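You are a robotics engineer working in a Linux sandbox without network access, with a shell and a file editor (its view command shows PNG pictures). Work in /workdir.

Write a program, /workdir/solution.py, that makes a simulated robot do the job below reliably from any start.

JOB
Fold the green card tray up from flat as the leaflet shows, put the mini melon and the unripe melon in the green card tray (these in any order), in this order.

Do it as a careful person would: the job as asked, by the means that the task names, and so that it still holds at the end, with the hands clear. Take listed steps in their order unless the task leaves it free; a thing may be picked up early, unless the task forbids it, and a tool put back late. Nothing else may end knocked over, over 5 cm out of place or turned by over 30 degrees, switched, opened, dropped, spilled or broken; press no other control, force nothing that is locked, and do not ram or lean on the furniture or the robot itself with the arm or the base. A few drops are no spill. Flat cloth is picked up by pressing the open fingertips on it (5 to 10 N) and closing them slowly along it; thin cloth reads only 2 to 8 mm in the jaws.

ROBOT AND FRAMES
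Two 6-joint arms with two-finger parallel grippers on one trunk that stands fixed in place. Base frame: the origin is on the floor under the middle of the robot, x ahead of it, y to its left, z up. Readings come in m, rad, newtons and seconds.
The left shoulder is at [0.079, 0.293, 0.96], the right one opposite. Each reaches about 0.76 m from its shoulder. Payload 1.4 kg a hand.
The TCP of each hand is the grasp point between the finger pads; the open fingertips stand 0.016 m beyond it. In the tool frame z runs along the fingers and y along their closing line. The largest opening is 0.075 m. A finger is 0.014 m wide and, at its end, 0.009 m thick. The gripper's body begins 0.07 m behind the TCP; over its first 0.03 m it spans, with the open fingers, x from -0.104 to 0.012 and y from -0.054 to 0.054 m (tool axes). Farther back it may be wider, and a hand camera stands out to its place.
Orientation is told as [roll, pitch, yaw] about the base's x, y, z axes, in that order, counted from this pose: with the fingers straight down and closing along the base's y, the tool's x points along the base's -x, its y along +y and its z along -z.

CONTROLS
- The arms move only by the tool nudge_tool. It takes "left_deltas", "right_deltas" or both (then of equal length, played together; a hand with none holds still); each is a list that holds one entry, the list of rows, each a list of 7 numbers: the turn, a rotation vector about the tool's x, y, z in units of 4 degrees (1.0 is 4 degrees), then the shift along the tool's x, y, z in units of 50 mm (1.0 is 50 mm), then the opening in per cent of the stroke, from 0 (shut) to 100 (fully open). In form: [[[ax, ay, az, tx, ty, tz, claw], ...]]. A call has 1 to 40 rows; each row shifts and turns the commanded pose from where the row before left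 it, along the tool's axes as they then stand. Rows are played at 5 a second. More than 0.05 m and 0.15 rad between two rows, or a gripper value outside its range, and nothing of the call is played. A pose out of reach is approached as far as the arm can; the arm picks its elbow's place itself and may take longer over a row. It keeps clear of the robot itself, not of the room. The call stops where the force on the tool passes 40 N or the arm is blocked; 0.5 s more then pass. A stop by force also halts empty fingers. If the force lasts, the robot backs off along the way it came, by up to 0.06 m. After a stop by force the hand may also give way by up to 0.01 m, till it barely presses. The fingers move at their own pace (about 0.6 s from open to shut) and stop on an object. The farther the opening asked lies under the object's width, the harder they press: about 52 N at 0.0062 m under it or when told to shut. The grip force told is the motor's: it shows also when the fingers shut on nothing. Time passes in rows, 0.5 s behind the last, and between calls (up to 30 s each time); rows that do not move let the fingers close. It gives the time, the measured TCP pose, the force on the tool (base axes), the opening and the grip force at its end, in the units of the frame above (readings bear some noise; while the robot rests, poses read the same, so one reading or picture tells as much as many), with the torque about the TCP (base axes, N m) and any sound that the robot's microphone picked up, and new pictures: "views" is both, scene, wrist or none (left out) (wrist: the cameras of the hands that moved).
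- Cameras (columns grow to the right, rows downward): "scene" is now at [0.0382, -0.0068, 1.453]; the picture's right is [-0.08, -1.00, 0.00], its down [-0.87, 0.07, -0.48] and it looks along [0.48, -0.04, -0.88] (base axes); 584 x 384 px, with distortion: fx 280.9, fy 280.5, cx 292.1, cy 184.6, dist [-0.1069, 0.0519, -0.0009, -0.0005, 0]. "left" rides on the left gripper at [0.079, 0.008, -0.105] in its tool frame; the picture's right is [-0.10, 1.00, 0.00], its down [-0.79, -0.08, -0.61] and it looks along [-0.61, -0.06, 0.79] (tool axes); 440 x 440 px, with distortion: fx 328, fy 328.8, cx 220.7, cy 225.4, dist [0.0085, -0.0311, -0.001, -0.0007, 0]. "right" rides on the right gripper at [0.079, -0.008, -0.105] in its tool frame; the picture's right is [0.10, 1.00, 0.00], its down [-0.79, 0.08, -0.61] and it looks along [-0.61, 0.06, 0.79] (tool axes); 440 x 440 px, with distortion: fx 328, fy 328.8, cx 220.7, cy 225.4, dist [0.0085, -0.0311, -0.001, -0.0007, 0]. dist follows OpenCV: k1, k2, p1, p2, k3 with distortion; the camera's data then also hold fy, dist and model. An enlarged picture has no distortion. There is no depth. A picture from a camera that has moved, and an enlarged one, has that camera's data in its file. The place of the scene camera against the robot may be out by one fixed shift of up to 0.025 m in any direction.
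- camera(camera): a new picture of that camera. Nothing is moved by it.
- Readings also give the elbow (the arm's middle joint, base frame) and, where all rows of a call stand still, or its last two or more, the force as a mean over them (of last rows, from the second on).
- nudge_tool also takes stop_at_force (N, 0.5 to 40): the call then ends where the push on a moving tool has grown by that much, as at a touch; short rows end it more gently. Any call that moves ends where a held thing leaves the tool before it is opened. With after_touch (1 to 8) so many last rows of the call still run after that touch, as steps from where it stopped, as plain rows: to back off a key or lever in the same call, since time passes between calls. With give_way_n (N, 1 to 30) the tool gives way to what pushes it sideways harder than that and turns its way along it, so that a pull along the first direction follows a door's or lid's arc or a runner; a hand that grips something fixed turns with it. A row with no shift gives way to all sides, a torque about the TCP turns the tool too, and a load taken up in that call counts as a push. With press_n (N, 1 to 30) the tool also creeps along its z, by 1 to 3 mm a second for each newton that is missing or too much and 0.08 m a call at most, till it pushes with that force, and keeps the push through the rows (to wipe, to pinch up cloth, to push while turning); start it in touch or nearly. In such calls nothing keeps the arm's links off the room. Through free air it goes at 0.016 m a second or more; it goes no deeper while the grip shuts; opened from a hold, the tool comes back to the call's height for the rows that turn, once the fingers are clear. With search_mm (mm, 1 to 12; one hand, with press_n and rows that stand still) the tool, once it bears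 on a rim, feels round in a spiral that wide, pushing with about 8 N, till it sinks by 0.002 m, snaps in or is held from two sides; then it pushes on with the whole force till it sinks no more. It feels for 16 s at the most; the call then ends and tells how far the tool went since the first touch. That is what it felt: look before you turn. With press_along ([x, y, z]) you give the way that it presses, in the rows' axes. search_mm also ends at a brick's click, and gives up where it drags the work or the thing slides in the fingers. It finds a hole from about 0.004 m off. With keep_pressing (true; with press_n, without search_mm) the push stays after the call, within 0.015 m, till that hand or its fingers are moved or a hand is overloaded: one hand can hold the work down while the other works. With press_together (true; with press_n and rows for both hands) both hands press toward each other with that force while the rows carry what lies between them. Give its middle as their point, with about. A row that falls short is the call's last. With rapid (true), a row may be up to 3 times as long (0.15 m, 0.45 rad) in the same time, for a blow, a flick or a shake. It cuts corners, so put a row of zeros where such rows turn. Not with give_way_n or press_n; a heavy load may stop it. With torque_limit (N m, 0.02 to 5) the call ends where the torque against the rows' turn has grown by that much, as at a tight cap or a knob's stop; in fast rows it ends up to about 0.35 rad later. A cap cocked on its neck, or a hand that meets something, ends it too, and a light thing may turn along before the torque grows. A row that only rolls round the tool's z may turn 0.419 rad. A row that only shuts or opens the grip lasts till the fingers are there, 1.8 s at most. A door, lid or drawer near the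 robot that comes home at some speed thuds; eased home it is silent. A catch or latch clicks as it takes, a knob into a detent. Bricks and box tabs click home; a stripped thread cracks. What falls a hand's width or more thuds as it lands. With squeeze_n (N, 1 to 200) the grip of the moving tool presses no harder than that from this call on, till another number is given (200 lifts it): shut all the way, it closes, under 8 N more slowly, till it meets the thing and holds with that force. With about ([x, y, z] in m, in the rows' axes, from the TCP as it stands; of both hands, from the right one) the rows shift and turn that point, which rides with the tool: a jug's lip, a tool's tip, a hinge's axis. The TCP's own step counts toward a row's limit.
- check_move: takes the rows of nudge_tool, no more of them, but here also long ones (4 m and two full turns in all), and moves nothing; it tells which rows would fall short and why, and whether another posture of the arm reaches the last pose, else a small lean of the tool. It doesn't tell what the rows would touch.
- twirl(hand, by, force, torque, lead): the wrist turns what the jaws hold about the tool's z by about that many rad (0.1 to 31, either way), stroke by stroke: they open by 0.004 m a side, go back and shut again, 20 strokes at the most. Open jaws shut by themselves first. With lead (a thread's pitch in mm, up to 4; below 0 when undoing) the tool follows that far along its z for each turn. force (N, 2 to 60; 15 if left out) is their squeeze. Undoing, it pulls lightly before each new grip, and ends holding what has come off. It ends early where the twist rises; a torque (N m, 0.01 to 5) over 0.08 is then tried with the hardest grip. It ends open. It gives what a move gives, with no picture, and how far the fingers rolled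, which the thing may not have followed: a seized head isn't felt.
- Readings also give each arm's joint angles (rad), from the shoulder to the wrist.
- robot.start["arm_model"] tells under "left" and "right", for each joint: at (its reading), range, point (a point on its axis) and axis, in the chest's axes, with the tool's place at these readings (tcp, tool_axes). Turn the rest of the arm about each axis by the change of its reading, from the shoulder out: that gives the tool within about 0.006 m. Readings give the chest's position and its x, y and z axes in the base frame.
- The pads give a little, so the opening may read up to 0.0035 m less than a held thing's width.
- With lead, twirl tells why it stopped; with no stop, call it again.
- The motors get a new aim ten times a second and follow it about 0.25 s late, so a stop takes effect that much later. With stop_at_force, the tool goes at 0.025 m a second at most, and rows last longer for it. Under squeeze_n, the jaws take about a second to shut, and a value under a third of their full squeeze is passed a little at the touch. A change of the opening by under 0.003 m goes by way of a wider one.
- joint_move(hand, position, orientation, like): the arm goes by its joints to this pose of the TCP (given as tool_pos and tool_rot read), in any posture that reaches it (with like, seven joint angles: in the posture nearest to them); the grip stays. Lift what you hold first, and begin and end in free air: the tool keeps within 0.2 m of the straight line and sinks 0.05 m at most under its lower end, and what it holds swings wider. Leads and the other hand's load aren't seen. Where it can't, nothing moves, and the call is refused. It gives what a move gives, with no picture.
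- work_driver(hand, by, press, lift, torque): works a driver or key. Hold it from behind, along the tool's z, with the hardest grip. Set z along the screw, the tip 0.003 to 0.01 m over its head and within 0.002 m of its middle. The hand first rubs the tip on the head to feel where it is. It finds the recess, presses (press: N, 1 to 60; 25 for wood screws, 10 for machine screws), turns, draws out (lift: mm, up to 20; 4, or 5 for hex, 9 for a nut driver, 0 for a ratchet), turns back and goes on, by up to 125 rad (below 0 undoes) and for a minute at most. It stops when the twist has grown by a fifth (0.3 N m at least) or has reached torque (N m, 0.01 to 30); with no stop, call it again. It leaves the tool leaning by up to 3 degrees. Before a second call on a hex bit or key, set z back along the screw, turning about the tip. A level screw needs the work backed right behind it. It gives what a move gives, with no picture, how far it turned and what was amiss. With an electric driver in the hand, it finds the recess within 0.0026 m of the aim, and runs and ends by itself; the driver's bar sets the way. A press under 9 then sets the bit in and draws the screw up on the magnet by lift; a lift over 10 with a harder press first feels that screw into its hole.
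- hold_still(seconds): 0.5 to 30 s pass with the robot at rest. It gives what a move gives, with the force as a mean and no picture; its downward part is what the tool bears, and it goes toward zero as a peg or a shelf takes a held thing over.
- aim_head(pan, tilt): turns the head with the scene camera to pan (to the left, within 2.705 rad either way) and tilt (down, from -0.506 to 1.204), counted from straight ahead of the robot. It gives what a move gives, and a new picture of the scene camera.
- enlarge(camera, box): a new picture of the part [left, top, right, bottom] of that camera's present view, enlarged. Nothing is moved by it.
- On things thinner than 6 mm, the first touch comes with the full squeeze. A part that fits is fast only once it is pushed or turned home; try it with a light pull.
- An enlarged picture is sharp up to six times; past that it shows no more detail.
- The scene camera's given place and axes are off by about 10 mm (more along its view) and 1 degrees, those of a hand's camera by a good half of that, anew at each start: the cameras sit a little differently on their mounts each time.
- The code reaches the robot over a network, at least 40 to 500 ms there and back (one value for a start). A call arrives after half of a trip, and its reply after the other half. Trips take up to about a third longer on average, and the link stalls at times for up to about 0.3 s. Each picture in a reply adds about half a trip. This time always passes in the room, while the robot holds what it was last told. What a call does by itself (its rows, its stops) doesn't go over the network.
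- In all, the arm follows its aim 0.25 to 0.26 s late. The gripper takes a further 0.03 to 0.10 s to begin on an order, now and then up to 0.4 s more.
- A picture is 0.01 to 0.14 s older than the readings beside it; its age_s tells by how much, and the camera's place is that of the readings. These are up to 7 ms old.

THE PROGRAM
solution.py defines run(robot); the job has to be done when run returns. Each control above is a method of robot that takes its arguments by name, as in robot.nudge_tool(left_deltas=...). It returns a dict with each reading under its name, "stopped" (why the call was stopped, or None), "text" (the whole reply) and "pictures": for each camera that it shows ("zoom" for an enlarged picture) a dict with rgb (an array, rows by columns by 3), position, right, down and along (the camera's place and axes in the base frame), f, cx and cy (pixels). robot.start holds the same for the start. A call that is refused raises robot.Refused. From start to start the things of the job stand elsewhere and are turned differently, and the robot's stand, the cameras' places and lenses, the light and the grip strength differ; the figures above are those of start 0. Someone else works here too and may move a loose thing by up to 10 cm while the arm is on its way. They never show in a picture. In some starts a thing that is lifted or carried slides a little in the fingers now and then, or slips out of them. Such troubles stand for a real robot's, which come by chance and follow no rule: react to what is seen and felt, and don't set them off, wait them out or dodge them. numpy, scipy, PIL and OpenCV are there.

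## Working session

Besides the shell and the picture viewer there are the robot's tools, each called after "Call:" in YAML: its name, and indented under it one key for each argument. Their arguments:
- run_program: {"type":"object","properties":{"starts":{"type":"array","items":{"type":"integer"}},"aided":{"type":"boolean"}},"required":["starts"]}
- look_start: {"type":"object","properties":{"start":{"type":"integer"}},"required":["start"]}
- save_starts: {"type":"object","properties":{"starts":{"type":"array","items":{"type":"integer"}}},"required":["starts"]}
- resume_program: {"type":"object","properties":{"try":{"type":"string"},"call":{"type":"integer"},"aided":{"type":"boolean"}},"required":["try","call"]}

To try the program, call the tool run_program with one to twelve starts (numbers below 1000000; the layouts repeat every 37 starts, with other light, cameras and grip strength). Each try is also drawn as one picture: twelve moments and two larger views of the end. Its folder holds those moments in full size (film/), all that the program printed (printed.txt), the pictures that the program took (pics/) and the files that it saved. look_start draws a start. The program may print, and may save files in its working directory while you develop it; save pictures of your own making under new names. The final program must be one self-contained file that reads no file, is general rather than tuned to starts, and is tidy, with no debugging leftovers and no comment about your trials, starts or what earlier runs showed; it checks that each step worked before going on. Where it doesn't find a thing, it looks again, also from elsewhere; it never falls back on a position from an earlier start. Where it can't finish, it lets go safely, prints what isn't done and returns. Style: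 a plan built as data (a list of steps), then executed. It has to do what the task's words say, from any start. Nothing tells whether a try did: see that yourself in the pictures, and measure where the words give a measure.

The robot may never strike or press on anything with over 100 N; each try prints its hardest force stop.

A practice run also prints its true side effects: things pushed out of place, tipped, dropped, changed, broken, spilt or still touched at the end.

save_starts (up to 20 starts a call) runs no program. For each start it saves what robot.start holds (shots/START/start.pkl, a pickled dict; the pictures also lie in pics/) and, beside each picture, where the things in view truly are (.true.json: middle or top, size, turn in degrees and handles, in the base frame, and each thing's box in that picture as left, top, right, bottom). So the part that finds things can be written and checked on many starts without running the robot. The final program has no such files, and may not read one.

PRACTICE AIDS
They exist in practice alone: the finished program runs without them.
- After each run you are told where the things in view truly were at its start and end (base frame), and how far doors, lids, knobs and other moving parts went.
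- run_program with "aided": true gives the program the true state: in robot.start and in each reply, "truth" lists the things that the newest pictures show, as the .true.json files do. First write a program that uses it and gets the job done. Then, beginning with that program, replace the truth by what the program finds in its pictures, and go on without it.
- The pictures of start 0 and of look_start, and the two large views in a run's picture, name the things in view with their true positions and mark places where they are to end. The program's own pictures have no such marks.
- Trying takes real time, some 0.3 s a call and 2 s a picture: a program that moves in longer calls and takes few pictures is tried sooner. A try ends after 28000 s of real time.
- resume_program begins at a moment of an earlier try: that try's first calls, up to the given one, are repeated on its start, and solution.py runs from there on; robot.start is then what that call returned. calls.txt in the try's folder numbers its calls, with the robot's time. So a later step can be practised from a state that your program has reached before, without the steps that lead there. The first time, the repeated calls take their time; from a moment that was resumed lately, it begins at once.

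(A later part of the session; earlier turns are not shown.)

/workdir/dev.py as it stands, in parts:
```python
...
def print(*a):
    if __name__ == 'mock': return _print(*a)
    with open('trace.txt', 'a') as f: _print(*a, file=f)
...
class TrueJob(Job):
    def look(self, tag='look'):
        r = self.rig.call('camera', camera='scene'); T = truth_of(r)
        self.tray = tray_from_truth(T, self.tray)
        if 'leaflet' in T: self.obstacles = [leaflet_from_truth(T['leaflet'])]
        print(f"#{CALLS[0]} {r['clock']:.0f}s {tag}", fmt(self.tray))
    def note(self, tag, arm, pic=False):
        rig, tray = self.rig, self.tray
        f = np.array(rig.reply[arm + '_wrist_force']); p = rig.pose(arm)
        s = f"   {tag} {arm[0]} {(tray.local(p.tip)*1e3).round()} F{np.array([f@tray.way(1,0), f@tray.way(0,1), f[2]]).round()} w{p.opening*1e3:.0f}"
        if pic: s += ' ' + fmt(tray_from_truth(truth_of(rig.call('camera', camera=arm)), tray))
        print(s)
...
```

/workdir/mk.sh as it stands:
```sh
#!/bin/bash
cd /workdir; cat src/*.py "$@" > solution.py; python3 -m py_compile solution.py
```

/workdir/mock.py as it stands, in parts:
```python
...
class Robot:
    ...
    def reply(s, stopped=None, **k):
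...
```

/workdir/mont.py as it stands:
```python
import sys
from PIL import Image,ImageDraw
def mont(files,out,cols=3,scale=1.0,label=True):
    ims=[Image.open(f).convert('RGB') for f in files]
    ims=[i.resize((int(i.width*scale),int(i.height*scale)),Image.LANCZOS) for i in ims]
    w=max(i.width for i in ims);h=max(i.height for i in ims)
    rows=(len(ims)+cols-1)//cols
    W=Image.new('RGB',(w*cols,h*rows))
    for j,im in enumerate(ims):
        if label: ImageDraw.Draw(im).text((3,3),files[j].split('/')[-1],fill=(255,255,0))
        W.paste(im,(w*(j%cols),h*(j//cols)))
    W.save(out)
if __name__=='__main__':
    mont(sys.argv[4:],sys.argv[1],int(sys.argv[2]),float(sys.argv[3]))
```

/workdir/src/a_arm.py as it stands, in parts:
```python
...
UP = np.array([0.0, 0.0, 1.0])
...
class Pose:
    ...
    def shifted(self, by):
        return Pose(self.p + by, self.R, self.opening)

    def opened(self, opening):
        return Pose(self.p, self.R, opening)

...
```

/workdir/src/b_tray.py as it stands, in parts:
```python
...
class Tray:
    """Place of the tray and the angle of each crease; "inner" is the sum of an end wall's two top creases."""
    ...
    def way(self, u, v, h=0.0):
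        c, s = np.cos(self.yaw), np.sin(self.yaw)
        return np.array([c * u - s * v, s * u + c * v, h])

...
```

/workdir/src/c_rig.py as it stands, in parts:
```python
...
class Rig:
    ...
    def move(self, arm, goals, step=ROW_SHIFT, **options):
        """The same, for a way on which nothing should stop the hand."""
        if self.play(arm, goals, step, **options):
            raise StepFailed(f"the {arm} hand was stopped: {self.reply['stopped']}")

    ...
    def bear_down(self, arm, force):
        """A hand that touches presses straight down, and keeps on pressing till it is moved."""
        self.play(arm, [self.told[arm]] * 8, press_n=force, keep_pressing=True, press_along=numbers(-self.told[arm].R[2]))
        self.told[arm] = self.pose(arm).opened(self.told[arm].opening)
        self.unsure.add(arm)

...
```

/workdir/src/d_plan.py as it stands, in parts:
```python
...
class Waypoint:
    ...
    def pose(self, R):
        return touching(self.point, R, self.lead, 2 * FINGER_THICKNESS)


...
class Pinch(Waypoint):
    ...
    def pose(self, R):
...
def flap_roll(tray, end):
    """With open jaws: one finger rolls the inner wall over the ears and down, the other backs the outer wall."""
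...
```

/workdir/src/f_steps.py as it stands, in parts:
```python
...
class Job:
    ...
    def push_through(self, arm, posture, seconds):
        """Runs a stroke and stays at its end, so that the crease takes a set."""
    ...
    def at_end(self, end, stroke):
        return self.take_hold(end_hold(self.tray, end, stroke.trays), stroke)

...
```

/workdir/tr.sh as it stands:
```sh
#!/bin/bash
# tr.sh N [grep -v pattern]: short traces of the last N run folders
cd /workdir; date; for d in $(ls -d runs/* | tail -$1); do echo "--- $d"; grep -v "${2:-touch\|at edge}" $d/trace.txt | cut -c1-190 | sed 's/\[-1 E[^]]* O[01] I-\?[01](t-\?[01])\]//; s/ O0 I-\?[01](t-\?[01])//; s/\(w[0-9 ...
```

```bash
cd /workdir && cat src/f_steps.py dev.py
```

```text
# ------------------------------------------------------------------ doing the job

HOLD_FORCE, DRAG_FORCE, CREASE_SECONDS = 28, 6, 8
PARKED = np.array([-0.45, -0.05, 1.45, 1.4, np.pi / 2, 0.0])


class Job:
    def __init__(self, robot):
        self.rig = Rig(robot)
        self.tray, self.obstacles, self.holder = None, [], None

    # ---- getting about

    def room_at(self, arm, q, opening):
        balls = arm_balls(arm, q, opening)
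        return min(room_in_scene(balls, self.obstacles).min(), gap_between(balls, self.rig.balls(OTHER[arm])) - 0.022)

    def travel(self, arm, goal):
        """Brings a hand through free air to a pose, by the first of several ways that keeps clear of everything."""
        rig = self.rig
        rig.resettle(arm)
        start, best, most = rig.told[arm], None, -np.inf
        opening = max(start.opening, goal.opening)
        first, last = rig.joints(arm), joints_for(arm, goal)
        enough = min(0.015, self.room_at(arm, first, opening) - 0.002, self.room_at(arm, last, opening) - 0.002)
        for share, height in product((0, 0.5, 1), (0.0, 0.1, 0.16, 0.23, 0.3)):
            out, back = raised(arm, first, TABLE + height), raised(arm, last, TABLE + height)
            middle = (out[-1] + back[-1]) / 2
            across = [out[-1], *([middle + share * (PARKED - middle)] if share else []), back[-1]]
            way = joint_way([*out[:-1], *across, *back[-2::-1]])
            room = min(self.room_at(arm, way, opening),
                       self.tray.room_for(arm_balls(arm, joint_way(across), opening)).min() - 0.01)
            if room > most:
                best, most = way, room
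            if room >= enough:
                break
        if most < min(enough, 0.002):
            raise StepFailed(f"the {arm} arm has no clear way")
        openings = np.linspace(start.opening, goal.opening, len(best))
        rig.move(arm, [chain(arm, q, opening)[0] for q, opening in zip(best[1:-1], openings[1:])] + [goal])
        if rig.astray(arm) and length(rig.pose(arm).p - goal.p) < 0.04:
            rig.resettle(arm)
            rig.move(arm, [goal])
        if length(rig.pose(arm).p - goal.p) > 0.015:
            raise StepFailed(f"the {arm} hand did not get where it was sent")

    def rise(self, arm, by):
        told = self.rig.told[arm]
        way = raised(arm, joints_for(arm, told), told.tip[2] + by)
        self.rig.move(arm, [chain(arm, q, told.opening)[0] for q in way[1:]], step=0.02)

    def park(self, arm):
        self.travel(arm, chain(arm, PARKED)[0])

    def take_hold(self, holding, stroke):
        """Sees that one hand holds the tray down for a stroke; gives the other, and its posture."""
        rig = self.rig
        cost, arm, hold = plan_hold(holding, [stroke], self.obstacles)
        if self.holder:
            present, posture = self.posture(stroke)
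            if present < cost + 0.6:
                return OTHER[self.holder], posture
        self.let_go()
        if arm is None:
            raise StepFailed("the arms cannot reach that part of the tray")
        holder, pose = OTHER[arm], hold.pose(0)
        if gap_between(rig.balls(arm), arm_balls(holder, joints_for(holder, pose), 0)) < 0.12:
            self.park(arm)
        self.travel(holder, pose.shifted(UP * 0.016))
        rig.move(holder, [pose.shifted(-UP * 0.002)], step=0.009)
        rig.bear_down(holder, HOLD_FORCE)
        self.holder = holder
        self.note("hold", holder)
        _, posture = self.posture(stroke)
        if posture is None:
            raise StepFailed(f"the {arm} arm finds no posture for its stroke")
        return arm, posture

    def let_go(self):
        if self.holder:
            if gap_between(*map(self.rig.balls, ARMS)) < 0.07:
                self.park(OTHER[self.holder])
            arm, self.holder = self.holder, None
            self.rig.move(arm, [self.rig.told[arm].shifted(UP * 0.04)], step=0.015)

    # ---- strokes

    def posture(self, stroke):
        """The cost of the free arm's best posture for a stroke, and that posture."""
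        postures = Postures(OTHER[self.holder], stroke, self.obstacles)
        cost, index = postures.best_beside(self.rig.pose(self.holder).tip, self.rig.balls(self.holder), ARM_GAP - 0.004)
        return cost, None if index is None else postures[index]

    def alone(self, strokes):
        """The arm and the posture that do one of these strokes best, with the other arm out of the way."""
        options = [(arm, postures) for arm in ARMS for stroke in strokes if (postures := Postures(arm, stroke, self.obstacles))]
        if not options:
            return None, None
        arm, postures = min(options, key=lambda option: option[1].cost[0])
        if gap_between(self.rig.balls(OTHER[arm]), postures.balls[0]) < 0.1:
            self.park(OTHER[arm])
        return arm, postures[0]

    def drag(self, goal):
        """Slides the tray to a place, or as far toward it as one arm can."""
        rig, tray = self.rig, self.tray
        self.let_go()
        handles = [side for side in SIDES if tray.angles["wall", side] > np.radians(70)]
        for share in (1, 0.6, 0.3):
            near = tray.toward(goal, share)
            arm, posture = self.alone([wall_carry(tray, near, side) for side in handles] or [floor_drag(tray, near)])
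            if arm:
                break
        else:
            raise StepFailed("no arm can slide the tray")
        poses = [way.pose(posture.R) for way in posture.path]
        if handles:
            self.travel(arm, poses[0])
            rig.move(arm, [poses[0].opened(0.0)] * 3, squeeze_n=15)
            rig.move(arm, [pose.opened(0.0) for pose in poses], step=0.015)
            self.note("carried", arm, True)
            rig.move(arm, [poses[-1]] * 2, squeeze_n=200)
        else:
            self.travel(arm, poses[0].shifted(UP * 0.016))
            rig.move(arm, [poses[0].shifted(-UP * 0.002)], step=0.009)
            rig.play(arm, [pose.shifted(-UP * 0.002) for pose in [poses[0]] * 4 + poses], step=0.012,
                     press_n=DRAG_FORCE, press_along=numbers(-posture.R[2]))
            rig.unsure.add(arm)
        self.rise(arm, 0.04)

    def set_before(self, arm, posture, distance):
        """Sets the fingertips a little before the start of a stroke; gives how much higher the table is felt."""
        first = posture.path[0]
        start = posture.pose(0).shifted(-first.lead * distance)
        if first.point[2] > TABLE + 0.005:
            self.travel(arm, start)
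            return np.zeros(3)
        self.travel(arm, start.shifted(UP * 0.014))
        start = start.shifted(UP * (TABLE - first.point[2]))
        height = self.rig.touch_down(arm, start)
        return UP * (-0.008 if height is None else height - start.p[2])

    def lift_edge(self, crease):
        rig, tray, (kind, side) = self.rig, self.tray, crease
        holding = (wall_hold if kind == "wall" else end_hold)(tray, side, [tray])
        arm, posture = self.take_hold(holding, edge_lift(tray, crease))
        shift = self.set_before(arm, posture, 0.014)
        first, start = posture.path[0], posture.pose(0).shifted(shift)
        self.note(f"touch {shift[2] * 1e3:.1f}", arm)
        rig.move(arm, [pushing(arm, start.shifted(-first.lead * before), first.lead * push - UP * down)
                       for before, push, down in [(0.009, 1, 2), (0.004, 3, 2), (0, 5, 3), (0, 8, 3), (0, 10, 3), (0, 10, 1)]])
        beyond = first.lead @ (rig.pose(arm).tip - start.tip)
        self.note("at edge", arm)
        if beyond < 0.02:
            shift = shift + first.lead * max(beyond - 0.002, 0)
            rig.move(arm, [pushing(arm, way.pose(posture.R).shifted(shift), way.force) for way in posture.path])
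            self.note("lifted", arm, True)
        here = Pose(rig.pose(arm).p, posture.R)
        rig.move(arm, [here.shifted(UP * 0.004), here.shifted(UP * 0.01 - first.lead * 0.045)], step=0.015)

    def push_through(self, arm, posture, seconds):
        """Runs a stroke and stays at its end, so that the crease takes a set."""
        shift = self.set_before(arm, posture, 0.014)
        first, start = posture.path[0], posture.pose(0).shifted(shift)
        self.rig.move(arm, [pushing(arm, start.shifted(first.lead * 0.014 * (t - 1)), first.force * t) for t in (0.33, 0.67)]
                      + [pushing(arm, way.pose(posture.R).shifted(shift), way.force) for way in posture.path])
        self.note("pushed", arm, True)
        if seconds:
            self.rig.wait(seconds)
        return shift

    def fold_wall(self, side):
        stroke = wall_fold(self.tray, side)
        arm, posture = self.take_hold(wall_hold(self.tray, side, stroke.trays), stroke)
        last = posture.pose(-1).shifted(self.push_through(arm, posture, CREASE_SECONDS))
        out = self.tray.way(0, side)
        self.rig.move(arm, [last.shifted(UP * 0.015 + out * 0.012), last.shifted(UP * 0.035 + out * 0.035),
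                            last.shifted(UP * 0.06 + out * 0.05)], step=0.015)

    def at_end(self, end, stroke):
        return self.take_hold(end_hold(self.tray, end, stroke.trays), stroke)

    def turn_ear(self, end, side):
        arm, posture = self.at_end(end, ear_turn(self.tray, end, side))
        self.push_through(arm, posture, CREASE_SECONDS)
        back = [way.pose(posture.R) for way in posture.path[::-2] if way.lead @ self.tray.way(0, side) > -0.3]
        self.rig.move(arm, back, step=0.02)
        self.rise(arm, 0.04)

    def nudge_wall(self, end, side):
        arm, posture = self.at_end(end, wall_nudge(self.tray, side))
        self.push_through(arm, posture, 0)
        clear = posture.pose(0).shifted(self.tray.way(0, side) * 0.014)
        self.rig.move(arm, [clear], step=0.012)
        self.rise(arm, 0.04)

    def raise_flap(self, end):
        arm, posture = self.at_end(end, flap_raise(self.tray, end))
        last = posture.pose(-1).shifted(self.push_through(arm, posture, CREASE_SECONDS))
        out = self.tray.way(end, 0)
        self.rig.move(arm, [last.shifted(out * 0.04 + UP * 0.01), last.shifted(out * 0.06 + UP * 0.035)], step=0.015)

    def roll_flap(self, end):
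        arm, posture = self.at_end(end, flap_roll(self.tray, end))
        self.push_through(arm, posture, 0)
        last = posture.pose(-1)
        for force in (8, 20):
            self.rig.move(arm, [last.opened(0.0)] * 2, squeeze_n=force)
            self.note("pinched", arm, True)
        self.rig.move(arm, [last.opened(0.035)] * 3 + [last.opened(0.035).shifted(UP * 0.09)], step=0.02, squeeze_n=200)

import pickle, time
np.set_printoptions(precision=3, suppress=True, linewidth=170)
_print = print
def print(*a):
    if __name__ == 'mock': return _print(*a)
    with open('trace.txt', 'a') as f: _print(*a, file=f)
def truth_of(reply): return {t['name'].replace('green card tray ', ''): t for t in reply.get('truth', [])}
def tray_from_truth(T, old=None):
    if 'green card tray' in T:
        t = T['green card tray']; y = np.radians(t['yaw'])
        if old is not None: y = old.yaw + (y - old.yaw + np.pi/2) % np.pi - np.pi/2
        else: y = y if np.sin(y) < 0 else y - np.pi
        tray = Tray(t['centre'][0], t['centre'][1], y)
    else: tray = Tray(old.x, old.y, old.yaw)
    if old is not None: tray.angles = dict(old.angles)
    tops = {}
    for n, t in T.items():
        if 'pivot' not in t: continue
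        u, v, _ = tray.local(np.array(t['pivot'])); e, s, a = int(np.sign(u)), int(np.sign(v)), np.radians(t['now'])
        if 'ear' in n: tray.angles['ear', e, s] = a
        elif 'outer' in n: tray.angles['outer', e] = a
        elif 'top' in n or 'inner' in n: tops.setdefault(e, []).append(a)
        else: tray.angles['wall', s] = a
        if 'top' in n: TOPS[e] = f'(t{t["now"]:.0f})'
    for e, a in tops.items(): tray.angles['inner', e] = 2*np.mean(a)
    return tray
def leaflet_from_truth(t):
    y = np.radians(t['yaw']); back = heading(y + np.pi/2); c = np.array([*t['centre'][:2], TABLE])
    if back @ c < 0: back = -back
    return Leaflet(c - back*0.0965, back)
def fmt(tray):
    A = {k: int(round(np.degrees(a))) for k, a in tray.angles.items()}
    return (f"({tray.x:.3f},{tray.y:.3f},{np.degrees(tray.yaw):.0f}) W{A['wall',-1]},{A['wall',1]} " +
            ' '.join(f"[{e:+d} E{A['ear',e,-1]},{A['ear',e,1]} O{A['outer',e]} I{A['inner',e]}{TOPS.get(e,'')}]" for e in SIDES if any(abs(a) > 1 for k, a in A.items() if k[0] != 'wall' and k[1] == e)))
TOPS = {}
CALLS = [0]; LOG = []
_call = Rig.call
def call(self, control, **k):
    CALLS[0] += 1
    t0 = self.reply['clock']; r = _call(self, control, **k)
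    rows = max([len(v[0]) for n, v in k.items() if n.endswith('_deltas')], default=0)
    if rows and not r['stopped'] and r['clock'] - t0 < rows*.2 + .45: print(f"   SHORT call {CALLS[0]} {r['clock']-t0:.1f}s for {rows} rows")
    LOG.append((control, k, {n: v for n, v in r.items() if n != 'pictures'}, {a: (p.p, p.R) for a, p in self.told.items()})); pickle.dump(LOG, open('log.pkl', 'wb'))
    for line in r['text'].split('\n'):
        if 'click' in line or 'thud' in line or 'sound' in line: print('   HEARD', line[:150])
    if r['stopped'] and 'as was asked' not in r['stopped']: print('   STOP', r['stopped'][:120])
    return r
Rig.call = call
class TrueJob(Job):
    def look(self, tag='look'):
        r = self.rig.call('camera', camera='scene'); T = truth_of(r)
        self.tray = tray_from_truth(T, self.tray)
        if 'leaflet' in T: self.obstacles = [leaflet_from_truth(T['leaflet'])]
        print(f"#{CALLS[0]} {r['clock']:.0f}s {tag}", fmt(self.tray))
    def note(self, tag, arm, pic=False):
        rig, tray = self.rig, self.tray
        f = np.array(rig.reply[arm + '_wrist_force']); p = rig.pose(arm)
        s = f"   {tag} {arm[0]} {(tray.local(p.tip)*1e3).round()} F{np.array([f@tray.way(1,0), f@tray.way(0,1), f[2]]).round()} w{p.opening*1e3:.0f}"
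        if pic: s += ' ' + fmt(tray_from_truth(truth_of(rig.call('camera', camera=arm)), tray))
        print(s)
    def take_hold(self, holding, stroke):
        arm, p = Job.take_hold(self, holding, stroke); T = self.tray; R = p.R
        print(f"   posture {arm[0]} at {(T.local(p.path[0].point)*1e3).round()} z({R[:,2]@T.way(1,0):.2f},{R[:,2]@T.way(0,1):.2f}) x{np.degrees(np.arctan2(R[:,0]@T.way(0,1),R[:,0]@T.way(1,0))):.0f}")
        return arm, p
    def until(self, crease, least, action, *args, tries=3):
        for _ in range(tries):
            if self.tray.angles[crease] >= np.radians(least): return
            print('==', action.__name__, args); action(*args); self.look()
        if self.tray.angles[crease] < np.radians(least): raise StepFailed(str(crease))
```

```bash
cd /workdir
ls runs/044_start58/pics | tail -8; sed -n 125,140p runs/044_start58/calls.txt | cut -c1-200; python3 - <<'E'
import pickle, numpy as np
L=pickle.load(open('runs/044_start95/log.pkl','rb'))
for i,(c,k,r,t) in enumerate(L):
    if i>=78: print(i+1,c,[n for n in k], round(r['clock']), np.round(r['left_wrist_force']), np.round(np.array(r['left_tool_pos'])*1e3,1))
E
```

```text
161_right.json
161_right.png
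163_right.json
163_right.png
165_right.json
165_right.png
167_scene.json
167_scene.png
125 277.5 s nudge_tool
126 282.5 s nudge_tool
127 282.6 s camera
128 291.3 s hold_still
129 293.2 s nudge_tool
130 293.4 s camera
131 295.6 s nudge_tool
132 303.1 s nudge_tool
133 303.2 s camera
134 304.2 s nudge_tool
135 304.3 s camera
136 305.3 s nudge_tool
137 305.4 s camera
138 307.9 s nudge_tool
139 308.0 s camera
140 309.2 s nudge_tool
79 camera ['camera'] 188 [-2.  1. 28.] [392.6  55.3 757.3]
80 nudge_tool ['left_deltas'] 190 [-0. -1. -3.] [393.7  55.1 781.4]
81 nudge_tool ['right_deltas'] 193 [ 1. -0. -1.] [393.9  55.  781.7]
82 joint_move ['hand', 'position', 'like', 'orientation'] 194 [ 0.  0. -1.] [393.8  55.1 781.4]
83 nudge_tool ['left_deltas'] 199 [-1.  0.  3.] [393.1  51.7 779.2]
84 nudge_tool ['left_deltas'] 200 [-6.  4. 15.] [391.2  52.2 763.4]
85 nudge_tool ['left_deltas', 'press_n', 'keep_pressing', 'press_along'] 203 [-6.  8. 29.] [390.2  52.1 761.1]
86 nudge_tool ['right_deltas'] 207 [-6.  8. 29.] [390.3  51.9 761.3]
87 nudge_tool ['right_deltas'] 212 [-5.  9. 28.] [390.5  51.7 761.3]
88 camera ['camera'] 212 [-5.  9. 28.] [390.5  51.7 761.3]
89 hold_still ['seconds'] 221 [-6.  8. 28.] [390.8  51.3 761.5]
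90 nudge_tool ['right_deltas'] 223 [-4.  8. 29.] [390.8  51.2 761.5]
91 nudge_tool ['right_deltas'] 225 [-5.  8. 28.] [390.8  51.2 761.5]
92 camera ['camera'] 225 [-5.  8. 28.] [390.8  51.2 761.5]
93 nudge_tool ['right_deltas'] 230 [-5.  8. 28.] [391.   51.  761.6]
94 nudge_tool ['right_deltas'] 232 [-6.  8. 28.] [391.1  50.9 761.6]
95 camera ['camera'] 232 [-6.  8. 28.] [391.1  50.9 761.6]
96 nudge_tool ['right_deltas'] 234 [-5.  8. 29.] [391.1  50.8 761.6]
97 nudge_tool ['right_deltas'] 235 [-6.  8. 28.] [391.2  50.8 761.6]
98 camera ['camera'] 235 [-6.  8. 28.] [391.2  50.8 761.6]
99 nudge_tool ['right_deltas'] 240 [-6.  8. 28.] [391.3  50.4 761.6]
100 nudge_tool ['right_deltas'] 242 [-5.  8. 28.] [391.3  50.2 761.7]
101 camera ['camera'] 242 [-5.  8. 28.] [391.3  50.2 761.7]
102 nudge_tool ['right_deltas'] 244 [-5.  8. 27.] [391.4  50.2 761.7]
103 nudge_tool ['right_deltas'] 245 [-4.  9. 30.] [391.3  50.  761.5]
104 camera ['camera'] 245 [-4.  9. 30.] [391.3  50.  761.5]
105 nudge_tool ['right_deltas'] 250 [-4.  8. 30.] [391.3  49.9 761.4]
106 nudge_tool ['right_deltas'] 251 [-4.  8. 30.] [391.3  49.9 761.4]
107 nudge_tool ['right_deltas'] 252 [-5.  8. 29.] [391.5  49.9 761.3]
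108 nudge_tool ['right_deltas'] 254 [-4.  8. 29.] [391.6  49.8 761.3]
109 nudge_tool ['right_deltas'] 256 [-6.  9. 29.] [391.6  49.9 761.3]
110 nudge_tool ['right_deltas'] 259 [-4.  7. 28.] [391.6  49.8 761.3]
111 camera ['camera'] 259 [-4.  7. 28.] [391.6  49.8 761.3]
112 nudge_tool ['right_deltas'] 260 [-0.  1.  4.] [395.   47.6 765.6]
113 nudge_tool ['left_deltas'] 262 [-0.  0. -2.] [390.6  49.9 799.4]
```

```bash
cd /workdir && python3 mont.py v/a.png 2 1.3 runs/044_start58/pics/161_right.png runs/044_start58/pics/165_right.png runs/044_start58/pics/167_scene.png && ls runs/044_start58/film | head -20
```

```text
00_0s.png
01_24s.png
02_41s.png
03_63s.png
04_87s.png
05_110s.png
06_133s.png
07_161s.png
08_205s.png
09_238s.png
10_271s.png
11_309s.png
```

View /workdir/v/a.png

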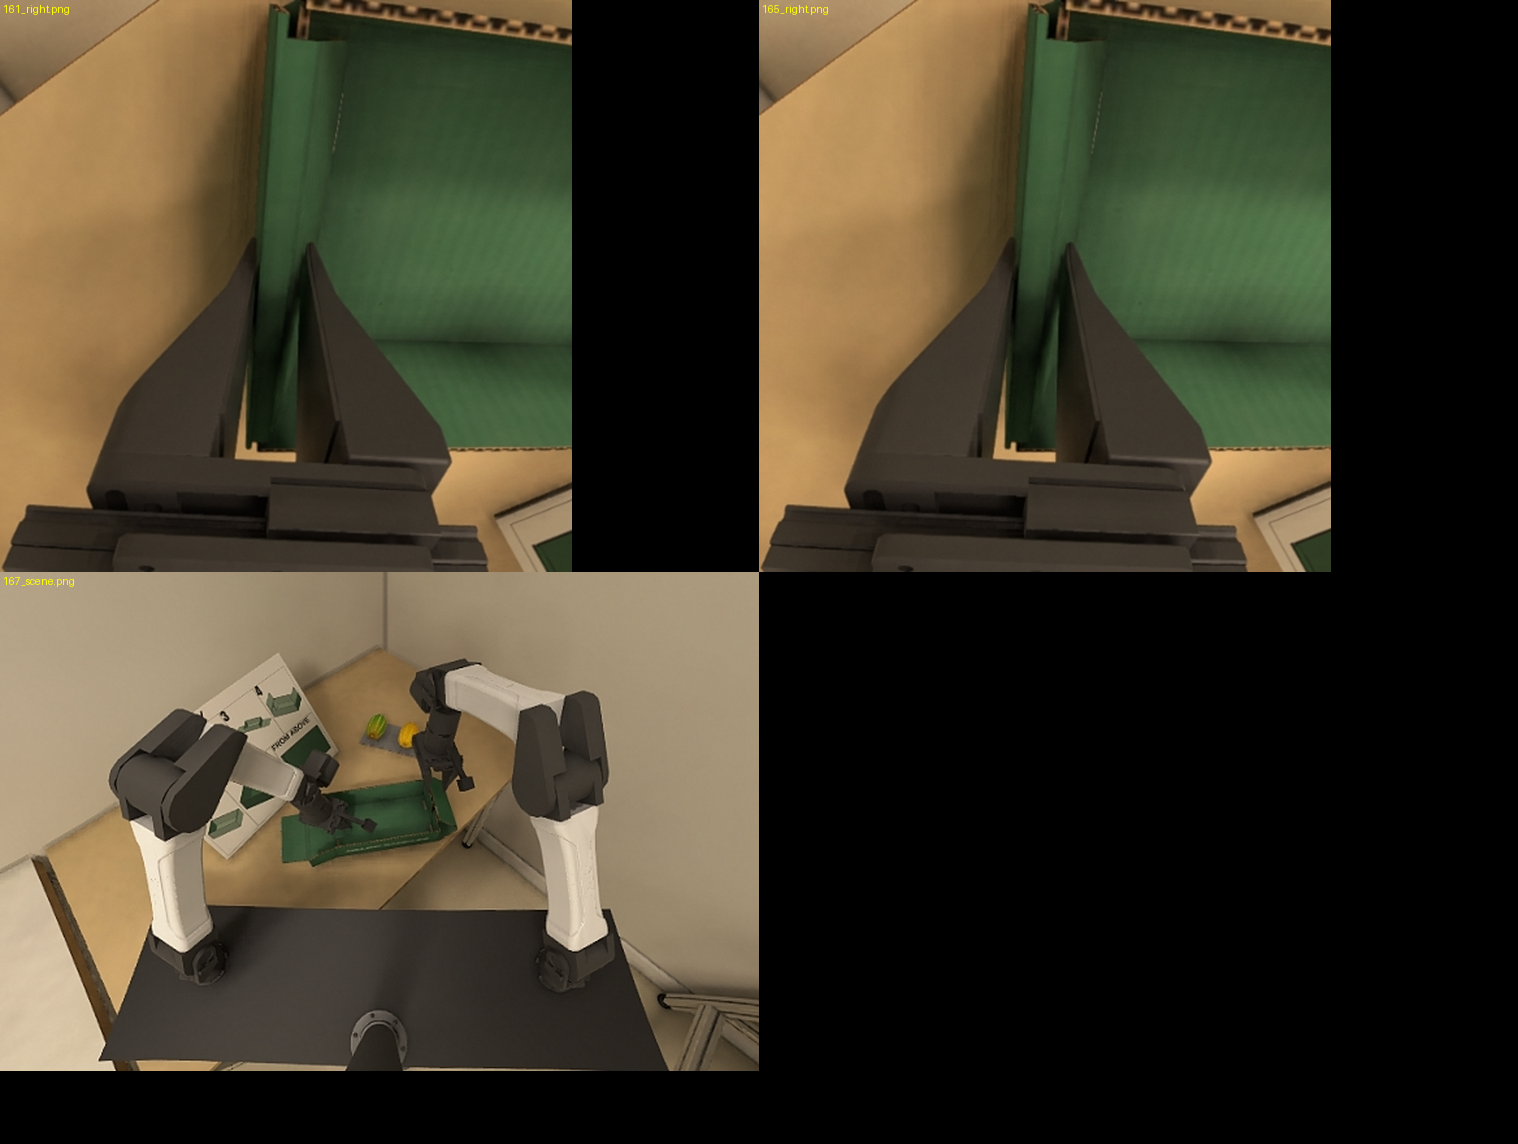

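```bash
cd /workdir && cat > e8.py <<'E'
def roll(self, end):
    arm, posture = self.at_end(end, flap_roll(self.tray, end))
    self.push_through(arm, posture, 0)
    last = posture.pose(-1); rig = self.rig
    for force in (30, 200):
        rig.move(arm, [last.opened(0.0)] * 4, squeeze_n=force)
        self.note(f"pinched {force}", arm, True)
    if 'click' not in rig.heard:
        for down in (0.01, 0.02):
            rig.move(arm, [last.opened(0.022)] * 2 + [last.opened(0.024).shifted(-UP * down)] * 2, step=0.005)
            self.note("lower", arm, True)
            rig.move(arm, [last.opened(0.0).shifted(-UP * down)] * 5)
            self.note("pinched", arm, True)
            if 'click' in rig.heard: break
    print(rig.reply['text'][:600])
    self.rig.move(arm, [last.opened(0.035)] * 3 + [last.opened(0.035).shifted(UP * 0.09)], step=0.02, squeeze_n=200)
def run(robot):
    j = TrueJob(robot); j.holder = 'left'
    j.tray = Tray(.404,.001,np.radians(-79)); j.look()
    try:
        roll(j, 1); j.look()
    except StepFailed as e: print('FAILED', e)
E
./mk.sh dev.py e8.py; cat mock.py | head -60
```

```text
"""Kinematic smoke test: python3 mock.py START.  Strokes are assumed to work."""
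import sys, json, pickle, numpy as np
G = {'__name__': 'mock'}; import types; sys.modules['mock'] = types.ModuleType('mock'); exec(compile(open('/workdir/solution.py').read(), 'solution.py', 'exec'), G); globals().update({k: v for k, v in G.items() if not k.startswith('__') and k != 'print'})
N = int(sys.argv[1]) if len(sys.argv) > 1 else 21
class Refused(Exception): pass
class Robot:
    Refused = Refused
    def __init__(s):
        s.start = pickle.load(open(f'/workdir/shots/{N}/start.pkl', 'rb')); s.clock = 0; s.calls = 0
        s.things = list({t['name']: t for c in ('scene', 'left', 'right') for t in json.load(open(f'/workdir/shots/{N}/pics/000_{c}.true.json'))['things']}.values())
        s.P = {a: Pose(np.array(s.start[a+'_tool_pos']), Rotation.from_euler('xyz', s.start[a+'_tool_rot']).as_matrix() @ TOOL_DOWN, .075) for a in ARMS}
    def reply(s, stopped=None, **k):
        s.calls += 1; r = dict(stopped=stopped, text='', clock=s.clock, **k)
        for a, P in s.P.items():
            P = P.shifted(UP * max(0, TABLE - P.tip[2]))
            q = joints_for(a, P)
            if joint_room(q) < -0.03: print('   MOCK out of range', a, q)
            r.update({a+'_tool_pos': list(P.p), a+'_tool_rot': list(Rotation.from_matrix(P.R @ TOOL_DOWN).as_euler('xyz')), a+'_gripper_width': P.opening,
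                      a+'_joint angles': list(np.insert(q, 2, 0)), a+'_wrist_force': [0, 0, 0], a+'_finger_force': 0})
        return r
    def nudge_tool(s, stop_at_force=None, **k):
        s.clock += .7
        for a in ARMS:
            for row in k.get(a+'_deltas', [[]])[0]:
                row = np.array(row); P = s.P[a]; s.clock += .2
                assert len(k[a+'_deltas'][0]) <= 40 and length(row[3:6]) <= 1 and length(row[:3])*np.radians(4) <= .15 and np.isfinite(row).all(), row
                s.P[a] = P = Pose(P.p + P.R @ row[3:6]*.05, P.R @ turn(row[:3]*np.radians(4)), row[6]*.00075)
                if stop_at_force and P.tip[2] < TABLE + .002: return s.reply('as was asked')
        return s.reply()
    def joint_move(s, **k): s.clock += 1; return s.reply()
    def hold_still(s, seconds): s.clock += seconds; return s.reply()
    def camera(s, camera): return s.reply(pictures={camera: s.start['pictures'][camera]}, truth=s.things if s.calls < 2 else [])
def after(name, f):
    old = getattr(Job, name)
    def new(self, *a):
        r = old(self, *a); self.tray = self.tray.folded({k: np.radians(v) for k, v in f(*a).items()}); return r
    setattr(Job, name, new)
after('lift_edge', lambda c: {c: 24} if c[0] == 'wall' else {c: 12, ('inner', c[1]): 10})
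after('fold_wall', lambda s: {('wall', s): 85})
after('turn_ear', lambda e, s: {('ear', e, s): 87})
after('raise_flap', lambda e: {('outer', e): 50, ('inner', e): 20})
after('roll_flap', lambda e: {('outer', e): 90, ('inner', e): 180})
_drag = Job.drag
def drag(self, goal): _drag(self, goal); self.tray = self.tray.toward(goal, 1)
Job.drag = drag
R = Robot(); G['run'](R); print('mock clock', round(R.clock), 'calls', R.calls)
```

Call:
resume_program:
  try: "044_start58"
  call: 130
  aided: true

```text
start 58: the program ran to its end; ended at 309 s after 10 calls; force stops 1, the hardest at 40 N; side effects: melon tray is still touched; melon tray right side is still touched; melon tray right inner is still touched; picture: runs/045_start58/film.png
truly, at the start (base frame, m): green card tray middle [0.41, 0.066, 0.741], turned -60.0 degrees; mini melon middle [0.679, -0.071, 0.772], turned -18.0 degrees; green card tray inside top [0.413, 0.068, 0.743], turned -60.0 degrees; unripe melon middle [0.712, 0.023, 0.772], turned 162.0 degrees; green card tray left front ear middle [0.248, 0.146, 0.741], turned to 0.0 degrees (shut 90.0, open 0.0); green card tray left outer wall middle [0.331, 0.2, 0.741], turned to 0.0 degrees (shut 90.0, open 0.0); green card tray left wall top middle [0.314, 0.23, 0.741], turned to 0.0 degrees (shut 90.0, open 0.0); green card tray left inner wall middle [0.297, 0.259, 0.741], turned to 0.0 degrees (shut 90.0, open 0.0); green card tray front wall middle [0.323, 0.015, 0.741], turned to 0.0 degrees (shut 90.0, open 0.0); green card tray left back ear middle [0.419, 0.246, 0.741], turned to 0.0 degrees (shut 90.0, open 0.0); green card tray back wall middle [0.497, 0.116, 0.741], turned to 0.0 degrees (shut 90.0, open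 0.0); leaflet middle [0.526, 0.331, 0.873], turned -36.0 degrees; green card tray right front ear middle [0.4, -0.115, 0.741], turned to 0.0 degrees (shut 90.0, open 0.0); green card tray right outer wall middle [0.488, -0.068, 0.741], turned to 0.0 degrees (shut 90.0, open 0.0); green card tray right back ear middle [0.571, -0.015, 0.741], turned to 0.0 degrees (shut 90.0, open 0.0); green card tray right wall top middle [0.505, -0.098, 0.741], turned to 0.0 degrees (shut 90.0, open 0.0)
truly, at the end (base frame, m): green card tray middle [0.406, 0.0, 0.741], turned -80.0 degrees; mini melon middle [0.679, -0.071, 0.772], turned -18.0 degrees; green card tray inside top [0.41, 0.001, 0.743], turned -80.0 degrees; unripe melon middle [0.712, 0.023, 0.772], turned 162.0 degrees; green card tray right inner wall middle [0.425, -0.104, 0.777], turned to 76.0 degrees (shut 90.0, open 0.0); green card tray right wall top middle [0.428, -0.12, 0.805], turned to 81.8 degrees (shut 90.0, open 0.0); green card tray right outer wall middle [0.429, -0.122, 0.773], turned to 88.5 degrees (shut 90.0, open 0.0); green card tray right front ear middle [0.389, -0.126, 0.774], turned to 89.4 degrees (shut 90.0, open 0.0); green card tray right back ear middle [0.467, -0.111, 0.774], turned to 89.4 degrees (shut 90.0, open 0.0); green card tray left outer wall middle [0.378, 0.152, 0.742], turned to 0.2 degrees (shut 90.0, open 0.0); green card tray left back ear middle [0.455, 0.162, 0.771], turned to -12.8 degrees (shut 90.0, open 0.0); green card tray left front ear middle [0.301, 0.133, 0.771], turned to -14.1 degrees (shut 90.0, open 0.0); green card tray left wall top middle [0.371, 0.186, 0.742], turned to -0.0 degrees (shut 90.0, open 0.0); green card tray back wall middle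 [0.476, 0.013, 0.773], turned to 86.0 degrees (shut 90.0, open 0.0); green card tray front wall middle [0.336, -0.013, 0.773], turned to 86.2 degrees (shut 90.0, open 0.0); green card tray left inner wall middle [0.365, 0.22, 0.742], turned to -0.0 degrees (shut 90.0, open 0.0)
truly, parts that move: green card tray left front ear turns from 90 (shut) to 0 (open) degrees: 0 at the start, -31.5 to 0 on the way, -14.1 at the end; green card tray left outer wall turns from 90 (shut) to 0 (open) degrees: 0 at the start, 0 to 0.8 on the way, 0.2 at the end; green card tray left wall top turns from 90 (shut) to 0 (open) degrees: 0 at the start, 0 to 0 on the way, -0 at the end; green card tray left inner wall turns from 90 (shut) to 0 (open) degrees: 0 at the start, 0 to 0 on the way, -0 at the end; green card tray front wall turns from 90 (shut) to 0 (open) degrees: 0 at the start, 0 to 147.9 on the way, 86.2 at the end; green card tray left back ear turns from 90 (shut) to 0 (open) degrees: 0 at the start, -27.9 to 0 on the way, -12.8 at the end; green card tray back wall turns from 90 (shut) to 0 (open) degrees: 0 at the start, 0 to 146.9 on the way, 86 at the end; green card tray right front ear turns from 90 (shut) to 0 (open) degrees: 0 at the start, -31.5 to 146 on the way, 89.4 at the end
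```

```bash
cd /workdir && ./tr.sh 1; python3 - <<'E'
import pickle, numpy as np
L=pickle.load(open('runs/045_start58/log.pkl','rb'))
for i,(c,k,r,t) in enumerate(L):
    print(i+1,c,[n for n in k], round(r['clock'],1), np.round(r['right_wrist_force']), np.round(np.array(r['right_tool_pos'])*1e3,1), r['right_gripper_width'], r['right_finger_force'], np.round(t['right'][0]*1e3,1))
E
```

```text
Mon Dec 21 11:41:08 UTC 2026
--- runs/045_start58
#1 293s look (0.405,0.002,-79) W87,86  [+1 E86,85 O36 I36(t35)]
   posture r at [198 0 84] z(0.00,0.00) x-90
   pushed r [116 -1 37] F[-0 -0 11] w14 W86,86  [+1 E90,90 O89 I167(t84)]
   pinched 30 r [116 -1 37] F[-1 4 12] w14 W86,86  [+1 E90,90 O89 I167(t83)]
   pinched 200 r [115 -2 37] F[ 1 -3 11] w14 W86,86  [+1 E90,90 O89 I168(t82)]
   STOP stopped in row 1 (left hand): the force on the tool passed its limit at 40 N (the readings are from after the stop); the
FAILED the right hand was stopped: stopped in row 1 (left hand): the force on the tool passed its limit at 40 N (the readings are from after the stop); the commanded pose is now the measured
1 camera ['camera'] 292.6 [ 0.  1. -1.] [ 435.4 -163.3  883.1] 0.0001 40.1 [ 435.4 -163.3  883.1]
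2 joint_move ['hand', 'position', 'like', 'orientation'] 293.6 [-1.  0. -1.] [ 435.5 -163.1  882.7] 0.0001 39.9 [ 435.4 -163.3  883.1]
3 nudge_tool ['right_deltas'] 296.6 [-0. -0.  0.] [ 448.2 -223.6  840.1] 0.0181 0.0 [ 435.4 -163.3  883.1]
4 nudge_tool ['right_deltas'] 304.6 [-0.  0. 11.] [ 426.2 -112.3  793. ] 0.0142 35.9 [ 448.9 -223.7  840. ]
5 camera ['camera'] 304.6 [-0.  0. 11.] [ 426.2 -112.3  793. ] 0.0142 35.9 [ 427.9 -115.7  786. ]
6 nudge_tool ['right_deltas', 'squeeze_n'] 306.1 [ 4.  2. 12.] [ 426.1 -112.5  793.1] 0.0142 30.3 [ 427.9 -115.7  786. ]
7 camera ['camera'] 306.1 [ 4.  2. 12.] [ 426.1 -112.5  793.1] 0.0142 30.3 [ 427.9 -115.7  786. ]
8 nudge_tool ['right_deltas', 'squeeze_n'] 307.6 [-2. -2. 11.] [ 425.6 -111.7  793.1] 0.0137 59.9 [ 427.9 -115.7  786. ]
9 camera ['camera'] 307.6 [-2. -2. 11.] [ 425.6 -111.7  793.1] 0.0137 59.9 [ 427.9 -115.7  786. ]
10 nudge_tool ['right_deltas'] 308.7 [ 1.  1. -0.] [ 425.4 -110.3  789.8] 0.0226 1.2 [ 427.9 -115.7  786. ]
```

```bash
cd /workdir && python3 - <<'E'
import pickle, numpy as np
np.set_printoptions(precision=1,suppress=True)
L=pickle.load(open('runs/045_start58/log.pkl','rb'))
r=L[8][2]
T={t['name'].replace('green card tray ',''):t for t in r['truth']}
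for n,t in T.items():
    if 'right' in n or n=='green card tray': print(n,t)
E
cat > e8.py <<'E'
def roll(self, end):
    rig = self.rig; rig.bear_down('left', 18)
    arm, posture = self.at_end(end, flap_roll(self.tray, end))
    self.push_through(arm, posture, 0)
    last = posture.pose(-1); out = self.tray.way(end, 0)
    for down, w in ((0.008, 0.026), (0.02, 0.028)):
        p = last.shifted(-UP * down)
        rig.move(arm, [last.opened(w)] * 2 + [p.opened(w).shifted(-out * 0.005)] * 3, step=0.005)
        self.note("lower", arm, True)
        rig.move(arm, [p.opened(0.0).shifted(UP * 0.003)] * 5)
        self.note("pinched", arm, True)
        rig.move(arm, [p.opened(0.0).shifted(UP * 0.012)] * 3)
        self.note("pulled", arm, True)
        if 'click' in rig.heard: break
    print(rig.reply['text'][:600])
    self.rig.move(arm, [last.opened(0.035)] * 3 + [last.opened(0.035).shifted(UP * 0.09)], step=0.02, squeeze_n=200)
def run(robot):
    j = TrueJob(robot); j.holder = 'left'
    j.tray = Tray(.404,.001,np.radians(-79)); j.look()
    try:
        roll(j, 1); j.look()
    except StepFailed as e: print('FAILED', e)
E
./mk.sh dev.py e8.py
```

```text
green card tray {'name': 'green card tray', 'centre': [0.405, 0.001, 0.741], 'size': [0.246, 0.138, 0.003], 'yaw': -79.0, 'tilt': 0, 'foot_top_z': [0.74, 0.743]}
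right wall top {'name': 'green card tray right wall top', 'centre': [0.428, -0.118, 0.805], 'moves': 'turns', 'axis': [-0.98, -0.19, 0.0], 'pivot': [0.428, -0.121, 0.804], 'now': 81.9, 'shut_open': [90.0, 0.0]}
right inner wall {'name': 'green card tray right inner wall', 'centre': [0.426, -0.108, 0.775], 'handles': [[0.425, -0.103, 0.753]], 'moves': 'turns', 'axis': [-0.98, -0.19, 0.0], 'pivot': [0.427, -0.115, 0.806], 'now': 86.0, 'shut_open': [90.0, 0.0]}
right outer wall {'name': 'green card tray right outer wall', 'centre': [0.428, -0.121, 0.773], 'moves': 'turns', 'axis': [-0.98, -0.19, 0.0], 'pivot': [0.428, -0.12, 0.741], 'now': 89.0, 'shut_open': [90.0, 0.0]}
right front ear {'name': 'green card tray right front ear', 'centre': [0.388, -0.125, 0.774], 'handles': [[0.414, -0.12, 0.771]], 'moves': 'turns', 'axis': [-0.07, -0.01, 1.0], 'pivot': [0.358, -0.13, 0.774], 'now': 89.5, 'shut_open': [90.0, 0.0]}
right back ear {'name': 'green card tray right back ear', 'centre': [0.467, -0.11, 0.774], 'handles': [[0.441, -0.115, 0.772]], 'moves': 'turns', 'axis': [-0.07, -0.01, -1.0], 'pivot': [0.497, -0.104, 0.774], 'now': 89.5, 'shut_open': [90.0, 0.0]}
```

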